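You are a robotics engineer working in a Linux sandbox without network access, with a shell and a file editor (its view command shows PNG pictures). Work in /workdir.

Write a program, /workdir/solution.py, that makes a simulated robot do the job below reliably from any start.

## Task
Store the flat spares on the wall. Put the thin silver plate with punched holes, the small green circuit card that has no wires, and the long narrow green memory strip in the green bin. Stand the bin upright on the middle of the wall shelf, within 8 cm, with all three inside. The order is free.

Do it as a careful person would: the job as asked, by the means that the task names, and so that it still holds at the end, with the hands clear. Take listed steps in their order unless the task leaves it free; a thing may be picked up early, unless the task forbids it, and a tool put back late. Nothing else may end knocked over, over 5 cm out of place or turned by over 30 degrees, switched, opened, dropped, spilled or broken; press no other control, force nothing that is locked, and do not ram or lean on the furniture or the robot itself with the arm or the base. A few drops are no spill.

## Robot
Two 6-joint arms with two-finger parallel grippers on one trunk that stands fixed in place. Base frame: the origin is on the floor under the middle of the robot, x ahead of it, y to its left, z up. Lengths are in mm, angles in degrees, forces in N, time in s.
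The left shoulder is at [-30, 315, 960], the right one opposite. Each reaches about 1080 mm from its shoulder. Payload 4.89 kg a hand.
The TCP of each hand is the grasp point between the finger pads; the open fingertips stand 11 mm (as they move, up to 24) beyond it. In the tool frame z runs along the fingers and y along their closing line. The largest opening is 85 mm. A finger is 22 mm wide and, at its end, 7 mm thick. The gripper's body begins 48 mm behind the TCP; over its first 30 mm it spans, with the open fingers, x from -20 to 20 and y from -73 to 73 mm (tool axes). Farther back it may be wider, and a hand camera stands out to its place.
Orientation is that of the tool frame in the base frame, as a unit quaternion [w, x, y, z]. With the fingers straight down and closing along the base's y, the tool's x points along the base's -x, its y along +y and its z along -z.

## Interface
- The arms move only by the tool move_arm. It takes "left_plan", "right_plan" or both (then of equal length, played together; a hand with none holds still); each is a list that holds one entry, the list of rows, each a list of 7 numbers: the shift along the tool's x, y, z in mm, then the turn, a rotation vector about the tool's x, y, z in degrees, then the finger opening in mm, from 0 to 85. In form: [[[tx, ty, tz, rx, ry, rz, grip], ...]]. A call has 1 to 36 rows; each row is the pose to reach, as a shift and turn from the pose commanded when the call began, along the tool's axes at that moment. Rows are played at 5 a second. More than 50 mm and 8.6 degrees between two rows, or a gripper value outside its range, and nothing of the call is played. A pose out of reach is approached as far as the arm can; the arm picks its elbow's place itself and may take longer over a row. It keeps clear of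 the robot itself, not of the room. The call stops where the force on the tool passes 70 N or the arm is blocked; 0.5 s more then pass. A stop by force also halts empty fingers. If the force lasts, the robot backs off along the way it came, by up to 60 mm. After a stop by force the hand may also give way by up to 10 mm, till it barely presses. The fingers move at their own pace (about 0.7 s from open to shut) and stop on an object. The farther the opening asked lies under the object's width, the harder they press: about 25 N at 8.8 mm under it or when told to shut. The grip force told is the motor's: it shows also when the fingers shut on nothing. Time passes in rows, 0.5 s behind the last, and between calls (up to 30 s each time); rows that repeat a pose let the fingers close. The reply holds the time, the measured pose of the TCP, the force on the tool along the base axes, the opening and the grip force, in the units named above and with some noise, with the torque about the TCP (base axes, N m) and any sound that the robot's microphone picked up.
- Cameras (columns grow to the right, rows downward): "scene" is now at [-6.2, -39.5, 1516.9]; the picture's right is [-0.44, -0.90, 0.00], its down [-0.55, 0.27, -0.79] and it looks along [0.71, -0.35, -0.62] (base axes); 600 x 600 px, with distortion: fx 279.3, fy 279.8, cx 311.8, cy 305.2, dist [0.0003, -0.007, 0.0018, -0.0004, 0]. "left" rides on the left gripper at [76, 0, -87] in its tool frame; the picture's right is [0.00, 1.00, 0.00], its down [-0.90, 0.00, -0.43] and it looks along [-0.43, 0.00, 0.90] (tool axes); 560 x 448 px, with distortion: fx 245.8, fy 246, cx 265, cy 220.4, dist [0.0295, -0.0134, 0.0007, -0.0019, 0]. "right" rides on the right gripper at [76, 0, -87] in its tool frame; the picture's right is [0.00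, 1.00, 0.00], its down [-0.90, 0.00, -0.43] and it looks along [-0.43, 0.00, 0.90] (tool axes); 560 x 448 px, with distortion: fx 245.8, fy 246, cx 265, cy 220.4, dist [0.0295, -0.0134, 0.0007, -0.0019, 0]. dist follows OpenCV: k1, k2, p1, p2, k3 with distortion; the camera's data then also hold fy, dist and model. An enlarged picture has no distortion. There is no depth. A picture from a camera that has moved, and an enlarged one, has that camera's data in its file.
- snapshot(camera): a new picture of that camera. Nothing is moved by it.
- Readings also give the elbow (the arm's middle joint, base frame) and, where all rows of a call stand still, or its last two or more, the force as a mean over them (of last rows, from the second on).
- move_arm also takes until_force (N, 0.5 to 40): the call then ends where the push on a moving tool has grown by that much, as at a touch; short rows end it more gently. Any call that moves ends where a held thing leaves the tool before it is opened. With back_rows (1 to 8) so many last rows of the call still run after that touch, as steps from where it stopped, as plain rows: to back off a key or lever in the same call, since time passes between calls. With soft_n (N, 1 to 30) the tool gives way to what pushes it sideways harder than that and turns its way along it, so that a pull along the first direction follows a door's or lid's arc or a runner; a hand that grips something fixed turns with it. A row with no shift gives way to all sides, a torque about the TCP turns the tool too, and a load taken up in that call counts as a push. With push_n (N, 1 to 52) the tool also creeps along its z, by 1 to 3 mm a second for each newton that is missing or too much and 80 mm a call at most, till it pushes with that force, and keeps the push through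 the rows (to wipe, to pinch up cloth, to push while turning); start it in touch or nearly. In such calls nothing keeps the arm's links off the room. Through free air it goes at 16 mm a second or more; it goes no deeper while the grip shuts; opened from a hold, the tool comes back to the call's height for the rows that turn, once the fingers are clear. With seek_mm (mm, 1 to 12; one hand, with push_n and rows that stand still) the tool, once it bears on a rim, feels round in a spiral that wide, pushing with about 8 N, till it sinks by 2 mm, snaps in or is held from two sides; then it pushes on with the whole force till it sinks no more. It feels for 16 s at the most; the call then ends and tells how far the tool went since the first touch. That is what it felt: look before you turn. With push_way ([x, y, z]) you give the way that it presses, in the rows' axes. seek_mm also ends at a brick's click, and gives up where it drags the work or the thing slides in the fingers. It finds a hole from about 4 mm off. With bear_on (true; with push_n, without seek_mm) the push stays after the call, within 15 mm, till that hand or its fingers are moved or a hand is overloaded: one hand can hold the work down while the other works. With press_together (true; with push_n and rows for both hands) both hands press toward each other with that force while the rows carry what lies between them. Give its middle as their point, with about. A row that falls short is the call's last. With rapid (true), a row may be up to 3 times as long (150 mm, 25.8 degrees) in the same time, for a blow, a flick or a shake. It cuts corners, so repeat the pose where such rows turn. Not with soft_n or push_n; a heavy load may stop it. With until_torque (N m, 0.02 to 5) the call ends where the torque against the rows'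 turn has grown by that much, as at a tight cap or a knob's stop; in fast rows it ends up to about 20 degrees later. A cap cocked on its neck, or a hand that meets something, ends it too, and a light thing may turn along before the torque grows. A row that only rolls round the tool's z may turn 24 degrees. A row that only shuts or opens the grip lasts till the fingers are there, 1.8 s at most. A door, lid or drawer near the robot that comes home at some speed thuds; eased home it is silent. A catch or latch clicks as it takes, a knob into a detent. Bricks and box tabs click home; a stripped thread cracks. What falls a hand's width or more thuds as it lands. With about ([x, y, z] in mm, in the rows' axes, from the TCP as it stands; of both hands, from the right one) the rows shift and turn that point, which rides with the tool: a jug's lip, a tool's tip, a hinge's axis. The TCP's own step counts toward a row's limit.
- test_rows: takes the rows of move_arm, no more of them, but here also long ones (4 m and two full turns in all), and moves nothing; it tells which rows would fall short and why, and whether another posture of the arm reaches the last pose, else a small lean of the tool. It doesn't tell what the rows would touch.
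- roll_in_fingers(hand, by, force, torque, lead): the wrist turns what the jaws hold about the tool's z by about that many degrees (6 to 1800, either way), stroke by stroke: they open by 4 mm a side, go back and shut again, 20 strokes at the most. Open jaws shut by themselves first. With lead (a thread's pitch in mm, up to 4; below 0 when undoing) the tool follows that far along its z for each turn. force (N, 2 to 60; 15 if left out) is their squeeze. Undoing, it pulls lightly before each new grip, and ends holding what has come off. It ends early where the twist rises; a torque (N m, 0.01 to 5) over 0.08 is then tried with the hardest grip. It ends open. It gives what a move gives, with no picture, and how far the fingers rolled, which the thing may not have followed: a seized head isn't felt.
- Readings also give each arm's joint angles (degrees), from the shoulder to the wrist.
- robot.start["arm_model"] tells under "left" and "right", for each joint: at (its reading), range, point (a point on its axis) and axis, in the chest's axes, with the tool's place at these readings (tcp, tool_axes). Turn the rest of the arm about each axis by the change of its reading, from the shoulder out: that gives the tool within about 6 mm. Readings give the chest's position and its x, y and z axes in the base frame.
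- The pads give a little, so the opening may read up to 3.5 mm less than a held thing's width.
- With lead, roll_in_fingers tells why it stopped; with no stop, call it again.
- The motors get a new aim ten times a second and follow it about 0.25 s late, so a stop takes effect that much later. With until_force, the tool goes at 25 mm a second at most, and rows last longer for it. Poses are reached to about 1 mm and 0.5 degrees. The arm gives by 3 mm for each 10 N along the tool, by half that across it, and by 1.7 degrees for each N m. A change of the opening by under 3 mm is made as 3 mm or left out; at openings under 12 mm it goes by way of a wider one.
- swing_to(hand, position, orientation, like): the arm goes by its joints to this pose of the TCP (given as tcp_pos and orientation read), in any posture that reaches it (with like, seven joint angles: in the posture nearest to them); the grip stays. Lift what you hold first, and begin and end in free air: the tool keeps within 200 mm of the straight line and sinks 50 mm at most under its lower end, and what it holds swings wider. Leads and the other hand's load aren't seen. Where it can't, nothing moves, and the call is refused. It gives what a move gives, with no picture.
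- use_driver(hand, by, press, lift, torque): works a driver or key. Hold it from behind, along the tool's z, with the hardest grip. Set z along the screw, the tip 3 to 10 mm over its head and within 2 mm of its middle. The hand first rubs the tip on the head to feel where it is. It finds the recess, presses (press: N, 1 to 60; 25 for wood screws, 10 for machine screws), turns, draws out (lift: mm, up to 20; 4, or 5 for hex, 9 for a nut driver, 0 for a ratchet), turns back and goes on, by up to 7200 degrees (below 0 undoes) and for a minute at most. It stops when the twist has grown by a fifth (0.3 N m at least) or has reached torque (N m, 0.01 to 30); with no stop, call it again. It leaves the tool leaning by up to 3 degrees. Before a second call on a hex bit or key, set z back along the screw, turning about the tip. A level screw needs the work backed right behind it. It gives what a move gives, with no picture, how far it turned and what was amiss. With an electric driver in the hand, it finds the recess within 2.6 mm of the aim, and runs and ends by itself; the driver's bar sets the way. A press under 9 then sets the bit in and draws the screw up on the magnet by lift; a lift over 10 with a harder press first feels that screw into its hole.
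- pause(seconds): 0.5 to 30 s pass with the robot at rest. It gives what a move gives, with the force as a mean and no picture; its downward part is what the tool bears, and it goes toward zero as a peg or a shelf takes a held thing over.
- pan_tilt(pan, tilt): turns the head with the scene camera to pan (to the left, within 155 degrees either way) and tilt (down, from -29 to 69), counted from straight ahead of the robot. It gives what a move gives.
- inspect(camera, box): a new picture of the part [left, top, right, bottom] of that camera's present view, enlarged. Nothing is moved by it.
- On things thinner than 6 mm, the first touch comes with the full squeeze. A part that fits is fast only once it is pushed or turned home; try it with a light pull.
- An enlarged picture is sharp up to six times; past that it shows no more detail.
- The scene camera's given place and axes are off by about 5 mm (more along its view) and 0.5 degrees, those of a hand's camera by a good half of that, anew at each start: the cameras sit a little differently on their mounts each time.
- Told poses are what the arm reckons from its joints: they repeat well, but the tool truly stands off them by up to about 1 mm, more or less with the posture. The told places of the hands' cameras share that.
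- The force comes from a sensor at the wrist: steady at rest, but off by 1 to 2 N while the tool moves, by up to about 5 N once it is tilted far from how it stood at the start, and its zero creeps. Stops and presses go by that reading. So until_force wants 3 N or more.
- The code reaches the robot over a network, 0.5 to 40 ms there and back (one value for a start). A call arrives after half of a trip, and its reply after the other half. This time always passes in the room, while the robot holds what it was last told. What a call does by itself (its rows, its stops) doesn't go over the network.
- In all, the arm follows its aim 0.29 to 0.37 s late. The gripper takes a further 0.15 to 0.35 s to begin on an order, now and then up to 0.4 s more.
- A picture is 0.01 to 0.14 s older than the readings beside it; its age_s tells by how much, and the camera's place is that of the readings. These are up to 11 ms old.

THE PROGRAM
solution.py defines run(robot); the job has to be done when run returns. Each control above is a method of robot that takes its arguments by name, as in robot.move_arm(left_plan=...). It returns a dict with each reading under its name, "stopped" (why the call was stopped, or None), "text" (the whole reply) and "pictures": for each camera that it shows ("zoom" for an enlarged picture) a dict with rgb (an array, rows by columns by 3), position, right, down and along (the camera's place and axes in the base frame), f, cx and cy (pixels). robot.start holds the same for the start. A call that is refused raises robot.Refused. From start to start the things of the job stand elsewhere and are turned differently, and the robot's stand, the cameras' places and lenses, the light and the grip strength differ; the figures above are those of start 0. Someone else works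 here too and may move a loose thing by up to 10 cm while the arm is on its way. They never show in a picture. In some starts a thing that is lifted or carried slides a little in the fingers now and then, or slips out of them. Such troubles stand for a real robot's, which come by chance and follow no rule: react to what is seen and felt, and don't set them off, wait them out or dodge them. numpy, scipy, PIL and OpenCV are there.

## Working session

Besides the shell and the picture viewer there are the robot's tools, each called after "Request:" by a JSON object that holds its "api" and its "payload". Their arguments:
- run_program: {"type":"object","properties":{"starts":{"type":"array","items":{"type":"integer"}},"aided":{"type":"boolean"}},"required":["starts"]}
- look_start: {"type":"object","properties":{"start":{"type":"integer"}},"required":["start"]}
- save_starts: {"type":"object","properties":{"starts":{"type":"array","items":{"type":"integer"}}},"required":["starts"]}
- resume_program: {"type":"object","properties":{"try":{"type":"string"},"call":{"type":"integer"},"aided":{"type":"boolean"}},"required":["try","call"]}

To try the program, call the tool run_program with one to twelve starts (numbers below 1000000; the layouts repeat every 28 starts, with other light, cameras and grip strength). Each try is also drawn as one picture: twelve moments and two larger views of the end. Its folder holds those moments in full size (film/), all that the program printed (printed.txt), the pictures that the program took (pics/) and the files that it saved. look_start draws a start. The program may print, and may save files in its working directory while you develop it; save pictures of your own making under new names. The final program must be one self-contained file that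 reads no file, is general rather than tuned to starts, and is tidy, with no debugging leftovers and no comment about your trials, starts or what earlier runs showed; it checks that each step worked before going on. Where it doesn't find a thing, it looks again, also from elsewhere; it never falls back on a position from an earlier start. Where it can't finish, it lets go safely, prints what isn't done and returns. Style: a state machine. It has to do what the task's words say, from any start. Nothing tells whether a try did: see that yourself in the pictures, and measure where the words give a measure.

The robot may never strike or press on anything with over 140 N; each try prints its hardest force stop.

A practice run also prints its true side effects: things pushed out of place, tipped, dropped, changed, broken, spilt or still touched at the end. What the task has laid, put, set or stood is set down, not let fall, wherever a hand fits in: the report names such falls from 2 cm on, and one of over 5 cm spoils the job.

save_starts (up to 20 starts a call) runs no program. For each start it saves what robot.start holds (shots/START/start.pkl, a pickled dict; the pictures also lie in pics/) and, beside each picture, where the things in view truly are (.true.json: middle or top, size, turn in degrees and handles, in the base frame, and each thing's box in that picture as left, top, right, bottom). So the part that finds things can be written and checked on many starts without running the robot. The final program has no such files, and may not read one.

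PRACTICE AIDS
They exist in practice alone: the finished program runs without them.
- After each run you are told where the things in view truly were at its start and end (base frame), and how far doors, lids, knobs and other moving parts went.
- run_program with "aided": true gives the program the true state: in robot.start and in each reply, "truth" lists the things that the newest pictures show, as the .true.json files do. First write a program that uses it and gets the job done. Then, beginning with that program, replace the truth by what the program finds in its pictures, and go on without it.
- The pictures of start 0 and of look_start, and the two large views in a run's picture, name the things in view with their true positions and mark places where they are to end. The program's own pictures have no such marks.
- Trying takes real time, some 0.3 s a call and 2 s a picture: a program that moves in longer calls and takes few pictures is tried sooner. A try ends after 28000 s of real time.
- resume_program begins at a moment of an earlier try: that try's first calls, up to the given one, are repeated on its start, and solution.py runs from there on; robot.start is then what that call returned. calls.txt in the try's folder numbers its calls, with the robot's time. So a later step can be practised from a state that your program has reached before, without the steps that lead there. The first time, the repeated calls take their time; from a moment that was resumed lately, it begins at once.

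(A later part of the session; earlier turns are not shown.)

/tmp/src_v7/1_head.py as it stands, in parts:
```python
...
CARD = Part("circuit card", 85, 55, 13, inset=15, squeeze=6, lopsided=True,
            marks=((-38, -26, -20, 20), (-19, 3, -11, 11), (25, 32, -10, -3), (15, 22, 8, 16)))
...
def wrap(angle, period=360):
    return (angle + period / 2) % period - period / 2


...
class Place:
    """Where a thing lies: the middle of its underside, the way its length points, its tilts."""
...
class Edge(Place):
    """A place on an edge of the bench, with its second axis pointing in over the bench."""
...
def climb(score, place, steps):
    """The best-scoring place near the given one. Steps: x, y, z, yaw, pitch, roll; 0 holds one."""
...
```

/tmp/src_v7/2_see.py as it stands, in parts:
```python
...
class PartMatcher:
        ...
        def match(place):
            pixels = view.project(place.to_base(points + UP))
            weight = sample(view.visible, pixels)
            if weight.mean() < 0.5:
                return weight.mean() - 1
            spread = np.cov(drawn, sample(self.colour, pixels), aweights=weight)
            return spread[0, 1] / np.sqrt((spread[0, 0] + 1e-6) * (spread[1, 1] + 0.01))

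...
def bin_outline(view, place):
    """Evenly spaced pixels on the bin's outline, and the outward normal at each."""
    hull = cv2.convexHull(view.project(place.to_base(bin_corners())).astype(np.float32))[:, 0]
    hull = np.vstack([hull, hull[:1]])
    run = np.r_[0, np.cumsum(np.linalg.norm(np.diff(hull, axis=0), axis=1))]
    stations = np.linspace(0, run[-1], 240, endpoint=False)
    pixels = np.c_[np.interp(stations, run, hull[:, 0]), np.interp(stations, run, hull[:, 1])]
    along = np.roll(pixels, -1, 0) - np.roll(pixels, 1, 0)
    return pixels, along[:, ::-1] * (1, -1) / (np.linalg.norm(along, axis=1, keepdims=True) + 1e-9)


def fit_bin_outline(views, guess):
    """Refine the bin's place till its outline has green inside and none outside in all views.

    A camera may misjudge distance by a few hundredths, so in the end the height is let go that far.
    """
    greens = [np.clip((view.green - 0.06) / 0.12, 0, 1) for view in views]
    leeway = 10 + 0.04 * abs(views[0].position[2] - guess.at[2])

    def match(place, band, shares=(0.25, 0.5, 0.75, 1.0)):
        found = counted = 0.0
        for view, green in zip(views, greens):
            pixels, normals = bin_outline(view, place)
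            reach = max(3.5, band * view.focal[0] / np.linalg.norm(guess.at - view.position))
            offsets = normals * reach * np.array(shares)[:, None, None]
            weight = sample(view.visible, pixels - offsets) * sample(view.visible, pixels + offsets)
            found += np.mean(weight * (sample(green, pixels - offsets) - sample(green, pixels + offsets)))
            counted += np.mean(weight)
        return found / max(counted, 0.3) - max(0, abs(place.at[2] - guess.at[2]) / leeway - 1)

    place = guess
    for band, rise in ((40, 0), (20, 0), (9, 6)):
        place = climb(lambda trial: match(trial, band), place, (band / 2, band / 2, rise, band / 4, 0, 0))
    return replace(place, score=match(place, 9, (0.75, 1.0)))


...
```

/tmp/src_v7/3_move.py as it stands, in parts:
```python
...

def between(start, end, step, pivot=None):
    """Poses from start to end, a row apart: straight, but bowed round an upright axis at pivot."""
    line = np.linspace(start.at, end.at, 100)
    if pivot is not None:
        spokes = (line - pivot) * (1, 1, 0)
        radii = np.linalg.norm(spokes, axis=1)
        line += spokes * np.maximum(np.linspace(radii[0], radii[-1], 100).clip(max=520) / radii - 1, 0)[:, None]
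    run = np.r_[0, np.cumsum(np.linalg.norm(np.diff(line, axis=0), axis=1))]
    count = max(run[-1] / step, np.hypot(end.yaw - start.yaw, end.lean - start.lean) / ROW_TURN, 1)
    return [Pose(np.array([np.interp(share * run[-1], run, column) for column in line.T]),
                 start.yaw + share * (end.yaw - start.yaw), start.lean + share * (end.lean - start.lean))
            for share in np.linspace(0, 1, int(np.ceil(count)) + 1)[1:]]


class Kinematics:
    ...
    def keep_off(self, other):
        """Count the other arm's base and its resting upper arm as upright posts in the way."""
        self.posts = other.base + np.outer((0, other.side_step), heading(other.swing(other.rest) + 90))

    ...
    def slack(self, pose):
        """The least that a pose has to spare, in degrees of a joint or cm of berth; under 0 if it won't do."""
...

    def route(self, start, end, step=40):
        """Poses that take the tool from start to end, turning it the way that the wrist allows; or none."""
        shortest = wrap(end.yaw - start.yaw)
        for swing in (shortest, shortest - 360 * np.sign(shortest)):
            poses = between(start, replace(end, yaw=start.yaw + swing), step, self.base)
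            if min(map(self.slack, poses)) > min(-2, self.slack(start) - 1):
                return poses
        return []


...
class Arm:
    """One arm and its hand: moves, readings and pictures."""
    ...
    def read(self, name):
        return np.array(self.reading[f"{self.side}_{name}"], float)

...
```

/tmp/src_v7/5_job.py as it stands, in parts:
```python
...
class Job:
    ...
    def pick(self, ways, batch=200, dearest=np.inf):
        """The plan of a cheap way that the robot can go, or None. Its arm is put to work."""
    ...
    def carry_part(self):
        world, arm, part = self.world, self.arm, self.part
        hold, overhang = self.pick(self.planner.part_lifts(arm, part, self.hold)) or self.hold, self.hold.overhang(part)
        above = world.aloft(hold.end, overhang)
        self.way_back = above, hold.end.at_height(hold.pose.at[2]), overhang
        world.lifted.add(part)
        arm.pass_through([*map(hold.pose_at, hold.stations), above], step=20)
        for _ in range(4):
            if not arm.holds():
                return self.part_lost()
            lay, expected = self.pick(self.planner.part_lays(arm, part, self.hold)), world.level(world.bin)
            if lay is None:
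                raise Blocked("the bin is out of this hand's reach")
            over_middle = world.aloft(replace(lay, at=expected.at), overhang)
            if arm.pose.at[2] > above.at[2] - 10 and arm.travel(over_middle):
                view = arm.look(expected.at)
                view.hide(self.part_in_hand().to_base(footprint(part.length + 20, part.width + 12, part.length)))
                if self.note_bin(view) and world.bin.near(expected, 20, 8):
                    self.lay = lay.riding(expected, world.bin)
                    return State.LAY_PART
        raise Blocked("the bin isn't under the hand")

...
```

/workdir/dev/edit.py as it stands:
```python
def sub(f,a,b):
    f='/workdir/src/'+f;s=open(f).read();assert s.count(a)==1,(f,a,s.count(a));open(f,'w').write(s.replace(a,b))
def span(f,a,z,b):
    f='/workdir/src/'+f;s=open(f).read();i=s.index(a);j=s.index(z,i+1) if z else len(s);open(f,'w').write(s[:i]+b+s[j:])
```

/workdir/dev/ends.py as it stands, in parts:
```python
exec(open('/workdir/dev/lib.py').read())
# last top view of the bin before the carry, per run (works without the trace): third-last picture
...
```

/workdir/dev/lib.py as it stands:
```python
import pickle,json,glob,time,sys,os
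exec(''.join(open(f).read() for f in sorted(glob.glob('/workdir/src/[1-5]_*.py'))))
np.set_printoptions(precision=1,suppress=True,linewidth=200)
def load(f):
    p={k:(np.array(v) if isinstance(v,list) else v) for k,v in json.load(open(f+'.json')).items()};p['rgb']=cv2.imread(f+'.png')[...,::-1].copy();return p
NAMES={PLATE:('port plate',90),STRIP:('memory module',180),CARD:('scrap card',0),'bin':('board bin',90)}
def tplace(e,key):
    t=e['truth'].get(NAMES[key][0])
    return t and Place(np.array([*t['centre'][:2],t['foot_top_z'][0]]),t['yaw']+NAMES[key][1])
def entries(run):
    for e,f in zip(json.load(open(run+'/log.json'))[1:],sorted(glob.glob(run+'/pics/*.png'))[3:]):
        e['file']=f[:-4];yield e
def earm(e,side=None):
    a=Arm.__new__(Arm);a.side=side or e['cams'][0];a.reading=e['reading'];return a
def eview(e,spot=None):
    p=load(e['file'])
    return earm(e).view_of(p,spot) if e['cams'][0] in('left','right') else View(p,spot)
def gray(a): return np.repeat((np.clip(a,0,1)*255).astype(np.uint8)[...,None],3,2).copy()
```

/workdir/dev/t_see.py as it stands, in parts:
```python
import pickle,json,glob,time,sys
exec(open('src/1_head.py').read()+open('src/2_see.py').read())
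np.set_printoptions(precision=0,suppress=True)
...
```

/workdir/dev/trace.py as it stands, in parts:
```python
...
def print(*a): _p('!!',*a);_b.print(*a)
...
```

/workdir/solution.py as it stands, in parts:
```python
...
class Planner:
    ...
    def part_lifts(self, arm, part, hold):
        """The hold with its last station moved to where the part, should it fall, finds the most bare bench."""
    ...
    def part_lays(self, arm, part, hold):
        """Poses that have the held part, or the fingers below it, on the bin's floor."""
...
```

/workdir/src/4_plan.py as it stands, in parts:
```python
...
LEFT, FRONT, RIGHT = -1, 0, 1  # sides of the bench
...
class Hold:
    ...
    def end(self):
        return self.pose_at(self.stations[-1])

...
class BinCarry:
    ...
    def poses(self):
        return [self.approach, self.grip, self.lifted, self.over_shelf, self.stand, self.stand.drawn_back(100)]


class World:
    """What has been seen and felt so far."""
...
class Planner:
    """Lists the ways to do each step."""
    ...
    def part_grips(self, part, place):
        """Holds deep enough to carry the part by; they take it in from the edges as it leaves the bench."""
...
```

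```bash
cd /workdir && cat > /tmp/t.py <<'EOF'
exec(open('/workdir/dev/lib.py').read())
class R: start=pickle.load(open(f'/workdir/shots/{3016%28}/start.pkl','rb'))
w=World();arms=[Arm(R,'left'),Arm(R,'right')];P=Planner(w,arms);arms[0].kinematics.keep_off(arms[1].kinematics);arms[1].kinematics.keep_off(arms[0].kinematics)
w.bench_height=760;w.bin=Place(np.array([433.,-169,760]),90.3);w.shelf=arms[0].kinematics.shelf=arms[1].kinematics.shelf=Place(np.array([897.,-180,1198]),-90)
w.edges[FRONT]=Edge(np.array([282.3,-177.7,760]),-90,stretch=(-370,370));w.bench.bare[:]=1
E=list(entries('runs/041_start3016'))
for n in (17,18,19):
    e=E[n];arms[1].reading=e['reading'];a=arms[1];print(e['n'],a.pose)
    pl=tplace(e,CARD);pl=Place(pl.at-(3,0,0),pl.yaw);w.lying={CARD:pl}
    for y in P.part_grips(CARD,pl):
        k=y.arm.kinematics;s=a.pose;t=y.poses[0];sh=wrap(t.yaw-s.yaw)
        print(round(y.cost,1),y.arm.side,t,k.slack(s),k.slack(t),len(k.route(s,t)))
        for sw in (sh,sh-360*np.sign(sh)): print(np.array([k.slack(p) for p in between(s,replace(t,yaw=s.yaw+sw),40,k.base)]))
EOF
python3 /tmp/t.py
```

```text
121 Pose(at=array([ 292.5, -438.4,  919.8]), yaw=-179.91284337171024, lean=-24.95803963334506)
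13.6 right Pose(at=array([ 266., -438.,  920.]), yaw=0.0, lean=20) 8.498834571274722 3.9165882087632324 0
[ 7.5  6.5  5.3  4.1  2.9  1.7  0.6 -0.5 -1.4 -2.2 -2.7 -3.1 -3.2 -3.  -2.7 -2.2 -1.5 -0.7  0.1  0.9  1.8  2.6  3.3  3.9]
[ 7.7  4.3 -0.1 -4.8 -9.7 -9.  -3.3  0.  -0.9 -1.8 -2.4 -2.9 -3.1 -3.1 -2.9 -2.5 -1.9 -1.1 -0.3  0.6  1.5  2.3  3.2  3.9]
16.1 right Pose(at=array([ 260., -438.,  920.]), yaw=0.0, lean=20) 8.498834571274722 3.3177370985546077 0
[ 7.5  6.4  5.3  4.   2.8  1.6  0.4 -0.7 -1.6 -2.4 -3.  -3.4 -3.5 -3.4 -3.1 -2.6 -1.9 -1.2 -0.4  0.4  1.3  2.   2.7  3.3]
[ 7.7  4.3 -0.1 -4.7 -9.6 -9.2 -3.6 -0.1 -1.2 -2.  -2.7 -3.2 -3.5 -3.5 -3.3 -2.9 -2.3 -1.6 -0.8  0.1  0.9  1.8  2.6  3.3]
131 Pose(at=array([ 294.2, -418.4,  919.3]), yaw=-180.27350719600446, lean=-25.070462021901836)
13.6 right Pose(at=array([ 266., -415.,  920.]), yaw=0.0, lean=20) 8.663955091368631 3.867231831874426 0
[  4.9   0.6  -3.9  -8.7 -10.3  -4.8   0.9  -0.2  -1.2  -2.   -2.6  -3.   -3.2  -3.1  -2.8  -2.3  -1.7  -0.9  -0.1   0.8   1.6   2.5   3.2   3.9]
[ 7.8  6.8  5.7  4.5  3.3  2.2  1.  -0.1 -1.1 -1.9 -2.5 -3.  -3.1 -3.1 -2.8 -2.4 -1.8 -1.  -0.2  0.7  1.5  2.4  3.2  3.9]
16.0 right Pose(at=array([ 260., -415.,  920.]), yaw=0.0, lean=20) 8.663955091368631 3.267335112862253 0
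[  4.9   0.7  -3.8  -8.5 -10.4  -5.    0.7  -0.4  -1.4  -2.2  -2.9  -3.3  -3.5  -3.4  -3.2  -2.7  -2.1  -1.4  -0.6   0.3   1.1   1.9   2.6   3.3]
[ 7.8  6.7  5.6  4.4  3.2  2.   0.8 -0.3 -1.3 -2.1 -2.8 -3.3 -3.5 -3.5 -3.2 -2.8 -2.2 -1.5 -0.7  0.2  1.   1.8  2.6  3.3]
141 Pose(at=array([ 293.5, -437.7,  920.2]), yaw=-179.91259494012144, lean=-24.709549766018856)
13.6 right Pose(at=array([ 266., -438.,  920.]), yaw=0.0, lean=20) 8.499912440815075 3.9165882087632324 0
[ 7.5  6.5  5.3  4.2  2.9  1.7  0.6 -0.5 -1.4 -2.1 -2.7 -3.  -3.1 -3.  -2.7 -2.1 -1.5 -0.7  0.1  1.   1.8  2.6  3.3  3.9]
[ 7.7  4.2 -0.3 -5.  -9.9 -8.7 -3.   0.1 -0.9 -1.8 -2.4 -2.9 -3.1 -3.1 -2.9 -2.4 -1.8 -1.1 -0.3  0.6  1.5  2.4  3.2  3.9]
16.1 right Pose(at=array([ 260., -438.,  920.]), yaw=0.0, lean=20) 8.499912440815075 3.3177370985546077 0
[ 7.5  6.4  5.3  4.1  2.8  1.6  0.4 -0.7 -1.6 -2.4 -3.  -3.3 -3.4 -3.3 -3.  -2.5 -1.9 -1.1 -0.3  0.5  1.3  2.   2.7  3.3]
[ 7.7  4.2 -0.2 -4.8 -9.8 -9.  -3.3 -0.1 -1.1 -2.  -2.7 -3.2 -3.4 -3.4 -3.2 -2.8 -2.2 -1.5 -0.7  0.1  1.   1.8  2.6  3.3]
```

```bash
cd /workdir && python3 - <<'EOF'
exec(open('dev/edit.py').read())
import inspect
print(open('dev/edit.py').read())
EOF
```

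```text
def sub(f,a,b):
    f='/workdir/src/'+f;s=open(f).read();assert s.count(a)==1,(f,a,s.count(a));open(f,'w').write(s.replace(a,b))
def span(f,a,z,b):
    f='/workdir/src/'+f;s=open(f).read();i=s.index(a);j=s.index(z,i+1) if z else len(s);open(f,'w').write(s[:i]+b+s[j:])
```

```bash
cd /workdir && python3 - <<'EOF'
exec(open('dev/edit.py').read())
span('3_move.py','def between(','    run = np.r_[0, np.cumsum(','''def between(start, end, step, pivot=None, detour=0):
    """Poses from start to end, a row apart: straight, or bowed round an upright axis at pivot, and detour more."""
    line = np.linspace(start.at, end.at, 100)
    if pivot is not None:
        spokes = (line - pivot) * (1, 1, 0)
        radii = np.linalg.norm(spokes, axis=1)
        bowed = np.maximum(np.linspace(radii[0], radii[-1], 100).clip(max=520), radii)
        bowed += detour * np.sin(np.linspace(0, np.pi, 100))
        line += spokes * (bowed / radii - 1)[:, None]
''')
span('3_move.py','    def route(','            if min(map(self.slack, poses))','''    def route(self, start, end, step=40):
        """Poses that take the tool from start to end; or none.

        It turns the way that the wrist allows. Close to the base, it may have to swing out for that.
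        """
        shortest = wrap(end.yaw - start.yaw)
        for detour, swing in product((0, 90), (shortest, shortest - 360 * np.sign(shortest))):
            poses = between(start, replace(end, yaw=start.yaw + swing), step, self.base, detour)
''')
sub('2_see.py','climb(lambda trial: match(trial, band)','climb(lambda moved: match(moved, band)')
EOF
python3 /tmp/t.py | grep right; ./build.sh
```

```text
13.6 right Pose(at=array([ 266., -438.,  920.]), yaw=0.0, lean=20) 8.498834571274722 3.9165882087632324 24
16.1 right Pose(at=array([ 260., -438.,  920.]), yaw=0.0, lean=20) 8.498834571274722 3.3177370985546077 24
13.6 right Pose(at=array([ 266., -415.,  920.]), yaw=0.0, lean=20) 8.663955091368631 3.867231831874426 24
16.0 right Pose(at=array([ 260., -415.,  920.]), yaw=0.0, lean=20) 8.663955091368631 3.267335112862253 24
13.6 right Pose(at=array([ 266., -438.,  920.]), yaw=0.0, lean=20) 8.499912440815075 3.9165882087632324 24
16.1 right Pose(at=array([ 260., -438.,  920.]), yaw=0.0, lean=20) 8.499912440815075 3.3177370985546077 24
1760 solution.py
```

Request:
{"api": "run_program", "payload": {"starts": [3016,3024,3025,3026,3027,3028,3029,3030,3031,3032,3033,3034]}}

```text
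start 3016: the program ran to its end; ended at 331 s after 148 calls; force stops 0; side effects: none; picture: runs/042_start3016/film.png
truly, at the start (base frame, mm): port plate middle [397.0, 229.0, 761.0], turned -77.0 degrees; board bin middle [430.0, -170.0, 802.0], turned 0.0 degrees; scrap card middle [498.0, -598.0, 766.0], turned -33.0 degrees; memory module middle [355.0, -410.0, 761.0], turned 149.0 degrees; parts shelf top [900.0, -180.0, 1198.0], turned -90.0 degrees
truly, at the end (base frame, mm): port plate middle [899.0, -181.0, 1203.0], turned 0.0 degrees; board bin middle [899.0, -179.0, 1240.0], turned 0.0 degrees; scrap card middle [900.0, -137.0, 1214.0], turned 90.0 degrees; memory module middle [899.0, -191.0, 1206.0], turned -90.0 degrees
truly, parts that move: supply rocker switch turns from -11 (shut) to 11 (open) degrees: -11 at the start, -11 to -11 on the way, -11 at the end; scrap scale tare button slides from 0 (shut) to 2 (open) mm: -0 at the start, -0 to -0 on the way, -0 at the end; supply fan wheel turns from 0 (shut) to 360 (open) degrees: 0 at the start, 0 to 0 on the way, 0 at the end
Done: all three spares are in the bin on the shelf.
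findS surv chooP measE apprP shifP apprP apprP shifP apprP gripP carrP layP checP chooP measE apprP shifP apprP gripP carrP layP checP chooP measE apprP shifP apprP shifP apprP gripP carrP layP checP chooP checC apprB gripB carrB stanB checB fini

start 3024: the program ran to its end; ended at 296 s after 134 calls; force stops 0; side effects: none; picture: runs/042_start3024/film.png
truly, at the start (base frame, mm): port plate middle [827.0, -63.0, 761.0], turned -88.0 degrees; board bin middle [608.0, -353.0, 802.0], turned -45.0 degrees; scrap card middle [275.0, -555.0, 766.0], turned -130.0 degrees; memory module middle [376.0, -738.0, 761.0], turned 41.0 degrees; parts shelf top [934.0, -693.0, 1198.0], turned -135.0 degrees
truly, at the end (base frame, mm): port plate middle [931.0, -702.0, 1203.0], turned -45.0 degrees; board bin middle [934.0, -698.0, 1240.0], turned -45.0 degrees; scrap card middle [913.0, -721.0, 1214.0], turned 45.0 degrees; memory module middle [943.0, -689.0, 1206.0], turned -134.0 degrees
truly, parts that move: supply rocker switch turns from -11 (shut) to 11 (open) degrees: -11 at the start, -11 to -11 on the way, -11 at the end; supply fan wheel turns from 0 (shut) to 360 (open) degrees: 0 at the start, 0 to 0 on the way, 0 at the end
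Done: all three spares are in the bin on the shelf.
findS surv chooP measE apprP shifP apprP gripP carrP layP checP chooP measE apprP shifP apprP shifP apprP gripP carrP layP checP chooP measE apprP shifP apprP gripP carrP layP checP chooP checC apprB gripB carrB stanB checB fini

start 3025: the program ran to its end; ended at 297 s after 143 calls; force stops 0; side effects: none; picture: runs/042_start3025/film.png
truly, at the start (base frame, mm): port plate middle [401.0, 150.0, 761.0], turned -86.0 degrees; board bin middle [430.0, -170.0, 802.0], turned 0.0 degrees; scrap card middle [334.0, -469.0, 766.0], turned -7.0 degrees; memory module middle [323.0, -369.0, 761.0], turned 143.0 degrees; parts shelf top [900.0, -180.0, 1198.0], turned -90.0 degrees
truly, at the end (base frame, mm): port plate middle [897.0, -176.0, 1203.0], turned 179.0 degrees; board bin middle [895.0, -177.0, 1240.0], turned -1.0 degrees; scrap card middle [895.0, -218.0, 1214.0], turned -91.0 degrees; memory module middle [897.0, -165.0, 1206.0], turned 88.0 degrees
truly, parts that move: supply rocker switch turns from -11 (shut) to 11 (open) degrees: -11 at the start, -11 to -11 on the way, -11 at the end; supply fan wheel turns from 0 (shut) to 360 (open) degrees: 0 at the start, 0 to 0 on the way, 0 at the end; scrap scale tare button slides from 0 (shut) to 2 (open) mm: -0 at the start, -0 to -0 on the way, -0 at the end; ctrl key slides from 0 (shut) to 4 (open) mm: -0 at the start, -0 to -0 on the way, -0 at the end; shift key slides from 0 (shut) to 4 (open) mm: -0 at the start, -0 to -0 on the way, -0 at the end; caps key slides from 0 (shut) to 4 (open) mm: -0 at the start, -0 to -0 on the way, -0 at the end; sys key slides from 0 (shut) to 4 (open) mm: -0 at the start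, -0 to -0 on the way, -0 at the end; tab key slides from 0 (shut) to 4 (open) mm: -0 at the start, -0 to -0 on the way, -0 at the end
Done: all three spares are in the bin on the shelf.
findS surv chooP measE apprP shifP apprP gripP carrP layP checP chooP measE apprP shifP apprP gripP carrP layP checP chooP measE apprP findE apprP shifP apprP shifP apprP gripP carrP layP checP chooP checC apprB gripB carrB stanB checB fini

start 3026: the program ran to its end; ended at 292 s after 130 calls; force stops 0; side effects: none; picture: runs/042_start3026/film.png
truly, at the start (base frame, mm): port plate middle [406.0, 2.0, 761.0], turned -120.0 degrees; board bin middle [380.0, -220.0, 802.0], turned 0.0 degrees; scrap card middle [454.0, -533.0, 766.0], turned -139.0 degrees; memory module middle [406.0, -666.0, 761.0], turned -13.0 degrees; parts shelf top [850.0, -230.0, 1198.0], turned -90.0 degrees
truly, at the end (base frame, mm): port plate middle [847.0, -226.0, 1203.0], turned 180.0 degrees; board bin middle [848.0, -231.0, 1240.0], turned 0.0 degrees; scrap card middle [851.0, -199.0, 1214.0], turned -91.0 degrees; memory module middle [849.0, -244.0, 1206.0], turned -91.0 degrees; parts shelf top [850.0, -230.0, 1198.0], turned -90.0 degrees
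truly, parts that move: supply rocker switch turns from -11 (shut) to 11 (open) degrees: -11 at the start, -11 to -11 on the way, -11 at the end; ctrl key slides from 0 (shut) to 4 (open) mm: -0 at the start, -0 to -0 on the way, -0 at the end; shift key slides from 0 (shut) to 4 (open) mm: -0 at the start, -0 to -0 on the way, -0 at the end; caps key slides from 0 (shut) to 4 (open) mm: -0 at the start, -0 to -0 on the way, -0 at the end; tab key slides from 0 (shut) to 4 (open) mm: -0 at the start, -0 to -0 on the way, -0 at the end; tick key slides from 0 (shut) to 4 (open) mm: -0 at the start, -0 to -0 on the way, -0 at the end; esc key slides from 0 (shut) to 4 (open) mm: -0 at the start, -0 to -0 on the way, -0 at the end; sys key slides from 0 (shut) to 4 (open) mm: -0 at the start, -0 to -0 on the way, -0 at the end
Done: all three spares are in the bin on the shelf.
findS surv chooP measE apprP shifP apprP gripP carrP layP checP chooP measE apprP findE apprP shifP apprP gripP carrP layP checP chooP measE apprP shifP apprP gripP carrP layP checP chooP checC apprB gripB carrB stanB checB fini

start 3027: the program ran to its end; ended at 312 s after 139 calls; force stops 0; side effects: none; picture: runs/042_start3027/film.png
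truly, at the start (base frame, mm): port plate middle [522.0, 85.0, 761.0], turned 160.0 degrees; board bin middle [430.0, -170.0, 802.0], turned 0.0 degrees; scrap card middle [506.0, -331.0, 766.0], turned 158.0 degrees; memory module middle [412.0, -454.0, 761.0], turned 16.0 degrees; parts shelf top [900.0, -180.0, 1198.0], turned -90.0 degrees
truly, at the end (base frame, mm): port plate middle [894.0, -171.0, 1203.0], turned 1.0 degrees; board bin middle [894.0, -178.0, 1240.0], turned 0.0 degrees; scrap card middle [892.0, -146.0, 1214.0], turned -91.0 degrees; memory module middle [895.0, -186.0, 1206.0], turned -89.0 degrees
truly, parts that move: supply rocker switch turns from -11 (shut) to 11 (open) degrees: -11 at the start, -11 to -11 on the way, -11 at the end
Done: all three spares are in the bin on the shelf.
findS surv chooP measE apprP shifP apprP apprP shifP apprP gripP carrP layP checP chooP measE apprP shifP apprP gripP carrP layP checP chooP measE apprP shifP apprP gripP carrP layP checP chooP checC apprB gripB carrB stanB checB fini

start 3028: the program ran to its end; ended at 296 s after 138 calls; force stops 0; side effects: none; picture: runs/042_start3028/film.png
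truly, at the start (base frame, mm): port plate middle [423.0, 99.0, 761.0], turned 33.0 degrees; board bin middle [430.0, -170.0, 802.0], turned 0.0 degrees; scrap card middle [391.0, -616.0, 766.0], turned 93.0 degrees; memory module middle [379.0, -505.0, 761.0], turned 37.0 degrees; parts shelf top [900.0, -180.0, 1198.0], turned -90.0 degrees
truly, at the end (base frame, mm): port plate middle [893.0, -177.0, 1203.0], turned 0.0 degrees; board bin middle [892.0, -181.0, 1240.0], turned 0.0 degrees; scrap card middle [891.0, -148.0, 1214.0], turned -92.0 degrees; memory module middle [894.0, -188.0, 1206.0], turned -90.0 degrees
truly, parts that move: supply rocker switch turns from -11 (shut) to 11 (open) degrees: -11 at the start, -11 to -11 on the way, -11 at the end
Done: all three spares are in the bin on the shelf.
findS surv chooP measE apprP shifP apprP apprP shifP apprP gripP carrP layP checP chooP measE apprP shifP apprP gripP carrP layP checP chooP measE apprP shifP apprP gripP carrP layP checP chooP checC apprB gripB carrB stanB checB fini

start 3029: the program ran to its end; ended at 308 s after 143 calls; force stops 0; side effects: none; picture: runs/042_start3029/film.png
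truly, at the start (base frame, mm): port plate middle [375.0, 209.0, 761.0], turned 153.0 degrees; board bin middle [430.0, -170.0, 802.0], turned 0.0 degrees; scrap card middle [357.0, -352.0, 766.0], turned -141.0 degrees; memory module middle [335.0, -494.0, 761.0], turned -1.0 degrees; parts shelf top [900.0, -180.0, 1198.0], turned -90.0 degrees
truly, at the end (base frame, mm): port plate middle [899.0, -180.0, 1203.0], turned 0.0 degrees; board bin middle [900.0, -186.0, 1240.0], turned -1.0 degrees; scrap card middle [902.0, -154.0, 1214.0], turned -90.0 degrees; memory module middle [903.0, -199.0, 1206.0], turned -91.0 degrees
truly, parts that move: supply rocker switch turns from -11 (shut) to 11 (open) degrees: -11 at the start, -11 to -11 on the way, -11 at the end; scrap scale tare button slides from 0 (shut) to 2 (open) mm: -0 at the start, -0 to -0 on the way, -0 at the end; ctrl key slides from 0 (shut) to 4 (open) mm: -0 at the start, -0 to -0 on the way, -0 at the end; shift key slides from 0 (shut) to 4 (open) mm: -0 at the start, -0 to -0 on the way, -0 at the end; caps key slides from 0 (shut) to 4 (open) mm: -0 at the start, -0 to -0 on the way, -0 at the end; sys key slides from 0 (shut) to 4 (open) mm: -0 at the start, -0 to -0 on the way, -0 at the end; tab key slides from 0 (shut) to 4 (open) mm: -0 at the start, -0 to -0 on the way, -0 at the end; tick key slides from 0 (shut) to 4 (open) mm: -0 at the start, -0 to -0 on the way, -0 at the end
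Done: all three spares are in the bin on the shelf.
findS surv chooP measE apprP shifP apprP gripP carrP layP checP chooP measE apprP findE apprP shifP apprP gripP carrP layP checP chooP measE apprP shifP apprP shifP apprP gripP carrP layP checP chooP checC apprB gripB carrB stanB checB fini

start 3030: the program ran to its end; ended at 288 s after 137 calls; force stops 0; side effects: none; picture: runs/042_start3030/film.png
truly, at the start (base frame, mm): port plate middle [443.0, 155.0, 761.0], turned 135.0 degrees; board bin middle [430.0, -170.0, 802.0], turned 0.0 degrees; scrap card middle [465.0, -406.0, 766.0], turned -105.0 degrees; memory module middle [333.0, -500.0, 761.0], turned -67.0 degrees; parts shelf top [900.0, -180.0, 1198.0], turned -90.0 degrees
truly, at the end (base frame, mm): port plate middle [903.0, -181.0, 1203.0], turned -179.0 degrees; board bin middle [903.0, -183.0, 1240.0], turned 1.0 degrees; scrap card middle [904.0, -141.0, 1214.0], turned 91.0 degrees; memory module middle [903.0, -195.0, 1206.0], turned 91.0 degrees
truly, parts that move: supply rocker switch turns from -11 (shut) to 11 (open) degrees: -11 at the start, -11 to -11 on the way, -11 at the end
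Done: all three spares are in the bin on the shelf.
findS surv chooP measE apprP shifP apprP apprP shifP apprP gripP carrP layP checP chooP measE apprP shifP apprP gripP carrP layP checP chooP measE apprP shifP apprP gripP carrP layP checP chooP checC apprB gripB carrB stanB checB fini

start 3031: the program ran to its end; ended at 278 s after 133 calls; force stops 0; side effects: none; picture: runs/042_start3031/film.png
truly, at the start (base frame, mm): port plate middle [442.0, 84.0, 761.0], turned 128.0 degrees; board bin middle [430.0, -170.0, 802.0], turned 0.0 degrees; scrap card middle [449.0, -399.0, 766.0], turned -23.0 degrees; memory module middle [345.0, -406.0, 761.0], turned 63.0 degrees; parts shelf top [900.0, -180.0, 1198.0], turned -90.0 degrees
truly, at the end (base frame, mm): port plate middle [903.0, -182.0, 1203.0], turned 180.0 degrees; board bin middle [902.0, -184.0, 1240.0], turned 0.0 degrees; scrap card middle [902.0, -150.0, 1214.0], turned -90.0 degrees; memory module middle [900.0, -192.0, 1206.0], turned -91.0 degrees
truly, parts that move: supply rocker switch turns from -11 (shut) to 11 (open) degrees: -11 at the start, -11 to -11 on the way, -11 at the end; compact computer power key slides from 0 (shut) to 3 (open) mm: -0 at the start, -0 to -0 on the way, -0 at the end
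Done: all three spares are in the bin on the shelf.
findS surv chooP measE apprP shifP apprP gripP carrP layP checP chooP measE apprP shifP apprP gripP carrP layP checP chooP measE apprP findE apprP shifP apprP gripP carrP layP checP chooP checC apprB gripB carrB stanB checB fini

start 3032: the program ran to its end; ended at 379 s after 171 calls; force stops 0; side effects: none; picture: runs/042_start3032/film.png
truly, at the start (base frame, mm): port plate middle [860.0, -181.0, 761.0], turned 142.0 degrees; board bin middle [608.0, -353.0, 802.0], turned -45.0 degrees; scrap card middle [385.0, -445.0, 766.0], turned -7.0 degrees; memory module middle [254.0, -623.0, 761.0], turned -46.0 degrees; parts shelf top [934.0, -693.0, 1198.0], turned -135.0 degrees
truly, at the end (base frame, mm): port plate middle [945.0, -690.0, 1203.0], turned 135.0 degrees; board bin middle [944.0, -694.0, 1240.0], turned -45.0 degrees; scrap card middle [920.0, -725.0, 1214.0], turned -135.0 degrees; memory module middle [954.0, -691.0, 1206.0], turned -135.0 degrees; parts shelf top [934.0, -693.0, 1198.0], turned -135.0 degrees
truly, parts that move: supply rocker switch turns from -11 (shut) to 11 (open) degrees: -11 at the start, -11 to -11 on the way, -11 at the end; supply fan wheel turns from 0 (shut) to 360 (open) degrees: 0 at the start, 0 to 0 on the way, 0 at the end; ctrl key slides from 0 (shut) to 4 (open) mm: -0 at the start, -0 to -0 on the way, -0 at the end; shift key slides from 0 (shut) to 4 (open) mm: -0 at the start, -0 to -0 on the way, -0 at the end; caps key slides from 0 (shut) to 4 (open) mm: -0 at the start, -0 to -0 on the way, -0 at the end; sys key slides from 0 (shut) to 4 (open) mm: -0 at the start, -0 to -0 on the way, -0 at the end; tab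 key slides from 0 (shut) to 4 (open) mm: -0 at the start, -0 to -0 on the way, -0 at the end; tick key slides from 0 (shut) to 4 (open) mm: -0 at the start, -0 to -0 on the way, -0 at the end
Done: all three spares are in the bin on the shelf.
findS surv chooP measE apprP shifP apprP gripP carrP layP checP chooP measE apprP findE apprP shifP apprP shifP apprP apprP shifP apprP shifP apprP gripP carrP layP checP chooP measE apprP shifP apprP gripP carrP layP checP chooP checC apprB gripB carrB stanB checB fini

start 3033: the program ran to its end; ended at 289 s after 134 calls; force stops 0; side effects: none; picture: runs/042_start3033/film.png
truly, at the start (base frame, mm): port plate middle [815.0, -119.0, 761.0], turned 162.0 degrees; board bin middle [608.0, -353.0, 802.0], turned -45.0 degrees; scrap card middle [419.0, -637.0, 766.0], turned 46.0 degrees; memory module middle [381.0, -457.0, 761.0], turned 76.0 degrees; parts shelf top [934.0, -693.0, 1198.0], turned -135.0 degrees
truly, at the end (base frame, mm): port plate middle [930.0, -698.0, 1203.0], turned -45.0 degrees; board bin middle [930.0, -695.0, 1240.0], turned -45.0 degrees; scrap card middle [959.0, -666.0, 1214.0], turned 45.0 degrees; memory module middle [926.0, -699.0, 1206.0], turned 46.0 degrees; parts shelf top [934.0, -693.0, 1198.0], turned -135.0 degrees
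truly, parts that move: supply rocker switch turns from -11 (shut) to 11 (open) degrees: -11 at the start, -11 to -11 on the way, -11 at the end; supply fan wheel turns from 0 (shut) to 360 (open) degrees: 0 at the start, 0 to 0 on the way, 0 at the end
Done: all three spares are in the bin on the shelf.
findS surv chooP measE apprP shifP apprP gripP carrP layP checP chooP measE apprP shifP apprP gripP carrP layP checP chooP measE apprP shifP apprP gripP carrP layP checP chooP checC apprB gripB carrB stanB checB fini

start 3034: the program ran to its end; ended at 297 s after 131 calls; force stops 0; side effects: none; picture: runs/042_start3034/film.png
truly, at the start (base frame, mm): port plate middle [426.0, 142.0, 761.0], turned -38.0 degrees; board bin middle [430.0, -170.0, 802.0], turned 0.0 degrees; scrap card middle [332.0, -596.0, 766.0], turned 18.0 degrees; memory module middle [329.0, -466.0, 761.0], turned -57.0 degrees; parts shelf top [900.0, -180.0, 1198.0], turned -90.0 degrees
truly, at the end (base frame, mm): port plate middle [903.0, -185.0, 1203.0], turned 1.0 degrees; board bin middle [899.0, -179.0, 1240.0], turned 1.0 degrees; memory module middle [902.0, -184.0, 1206.0], turned -89.0 degrees
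truly, parts that move: supply rocker switch turns from -11 (shut) to 11 (open) degrees: -11 at the start, -11 to -11 on the way, -11 at the end; ctrl key slides from 0 (shut) to 4 (open) mm: -0 at the start, -0 to -0 on the way, -0 at the end; shift key slides from 0 (shut) to 4 (open) mm: -0 at the start, -0 to -0 on the way, -0 at the end; caps key slides from 0 (shut) to 4 (open) mm: -0 at the start, -0 to -0 on the way, -0 at the end; tab key slides from 0 (shut) to 4 (open) mm: -0 at the start, -0 to -0 on the way, -0 at the end; tick key slides from 0 (shut) to 4 (open) mm: -0 at the start, -0 to -0 on the way, -0 at the end; compact computer power key slides from 0 (shut) to 3 (open) mm: -0 at the start, -0 to -0 on the way, -0 at the end
Done: all three spares are in the bin on the shelf.
findS surv chooP measE apprP shifP apprP gripP carrP layP checP chooP measE apprP shifP apprP gripP carrP layP checP chooP measE apprP findE apprP shifP apprP gripP carrP layP checP chooP checC apprB gripB carrB stanB checB fini
```

```bash
cd /workdir && grep "identify memory\|left the tool\|find_edge" runs/042_start3032/trace.txt | cut -c1-150; python3 - <<'EOF'
import glob,re,numpy as np
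mx=[]
for f in sorted(glob.glob('/workdir/runs/042*/trace.txt')+glob.glob('/workdir/runs/031*/trace.txt')):
    for l in open(f):
        m=re.search(r'F\[([^\]]*)\]',l)
        if m: mx.append((round(float(np.linalg.norm(eval(m[1]))),1),f.split('/')[3]))
        if 'stopped' in l and 'touch' not in l and 'left the tool' not in l: print(f,l[:200])
        if 'short' in l or 'blocked' in l.lower(): print(f.split('/')[3],l[:160].strip())
print(sorted(mx)[-5:])
n=s=0
for f in glob.glob('/workdir/runs/042*/trace.txt')+glob.glob('/workdir/runs/031*/trace.txt'):
    for b in open(f).read().split('== ')[1:]:
        if b.startswith('shift'): n+=1;s+='left the tool' in b
print('shifts',n,'let go',s)
EOF
```

```text
    find_edge  [501.6, -254.2, 735.6] yaw -134.4 score 0.41 stretch [-370.0, 270.0]
    find_edge  [500.6, -253.1, 735.6] yaw -134.8 score 0.22 stretch [-370.0, -55.0]
    find_edge  [497.4, -249.9, 759.7] yaw -135.0 score 0.39 stretch [-370.0, -10.0]
    find_edge  [497.0, -249.6, 759.7] yaw -134.8 score 0.17 stretch [135.0, 370.0]
    identify memory strip [250.5, -626.5, 759.9] yaw 314.1 score 0.89
    find_edge  [218.2, -743.1, 759.7] yaw -45.2 score 0.30 stretch [-150.0, 165.0]
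    identify memory strip [250.3, -625.8, 760.5] yaw 314.3 score 0.88
     64 t144.6 r n23 [238.0, -694.7, 787.7] F[-0.2, -0.7, -0.3] w25.6/0.0 stopped in row 16 (right hand): the held thing left the tool; the commanded
    identify memory strip [231.9, -692.9, 761.2] yaw 269.1 score 0.88
    identify memory strip [297.9, -711.0, 760.1] yaw 268.5 score 0.87
    identify memory strip [297.4, -711.2, 760.4] yaw 268.4 score 0.88
     87 t192.1 r n15 [294.0, -751.0, 787.7] F[-0.2, -0.7, -0.1] w25.2/0.0 stopped in row 7 (right hand): the held thing left the tool; the commanded 
    identify memory strip [288.3, -743.3, 760.9] yaw 267.5 score 0.88
    find_edge  [217.2, -744.2, 759.7] yaw -45.2 score 0.32 stretch [-145.0, 175.0]
    identify memory strip [275.9, -773.6, 762.6] yaw 225.4 score 0.87
    find_edge  [498.1, -250.6, 759.7] yaw -135.0 score 0.23 stretch [5.0, 370.0]
    find_edge  [217.5, -743.8, 759.8] yaw -45.0 score 0.26 stretch [-145.0, 175.0]
    identify memory strip none
    identify memory strip none
[(6.8, '031_start3004'), (6.8, '031_start3010'), (6.8, '031_start3011'), (8.2, '031_start3000'), (8.6, '031_start3011')]
shifts 95 let go 10
```

```bash
cd /workdir && python3 - <<'EOF'
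exec(open('dev/edit.py').read())
sub('5_job.py','''        hold, overhang = self.pick(self.planner.part_lifts(arm, part, self.hold)) or self.hold, self.hold.overhang(part)
''','''        hold = self.pick(self.planner.part_lifts(arm, part, self.hold)) or self.hold
        overhang = hold.overhang(part)
''')
sub('5_job.py','self.pick(self.planner.part_lays(arm, part, self.hold)), world','self.pick(self.planner.part_lays(arm, part, hold)), world')
sub('3_move.py','''straight, or bowed round an upright axis at pivot, and detour more."""''','''straight, or bowed round an upright axis at pivot.

    A detour takes the middle of the bow that much farther out.
    """''')
EOF
./build.sh final && python3 dev/lint.py solution.py; rm -rf /tmp/src_v9; cp -r src /tmp/src_v9; md5sum solution.py; tail -5 solution.py
```

```text
1699 solution.py
long []
4e511cf173f0f34dcb4308201fe77ccb  solution.py
        return None


def run(robot):
    Job(robot).run()
```

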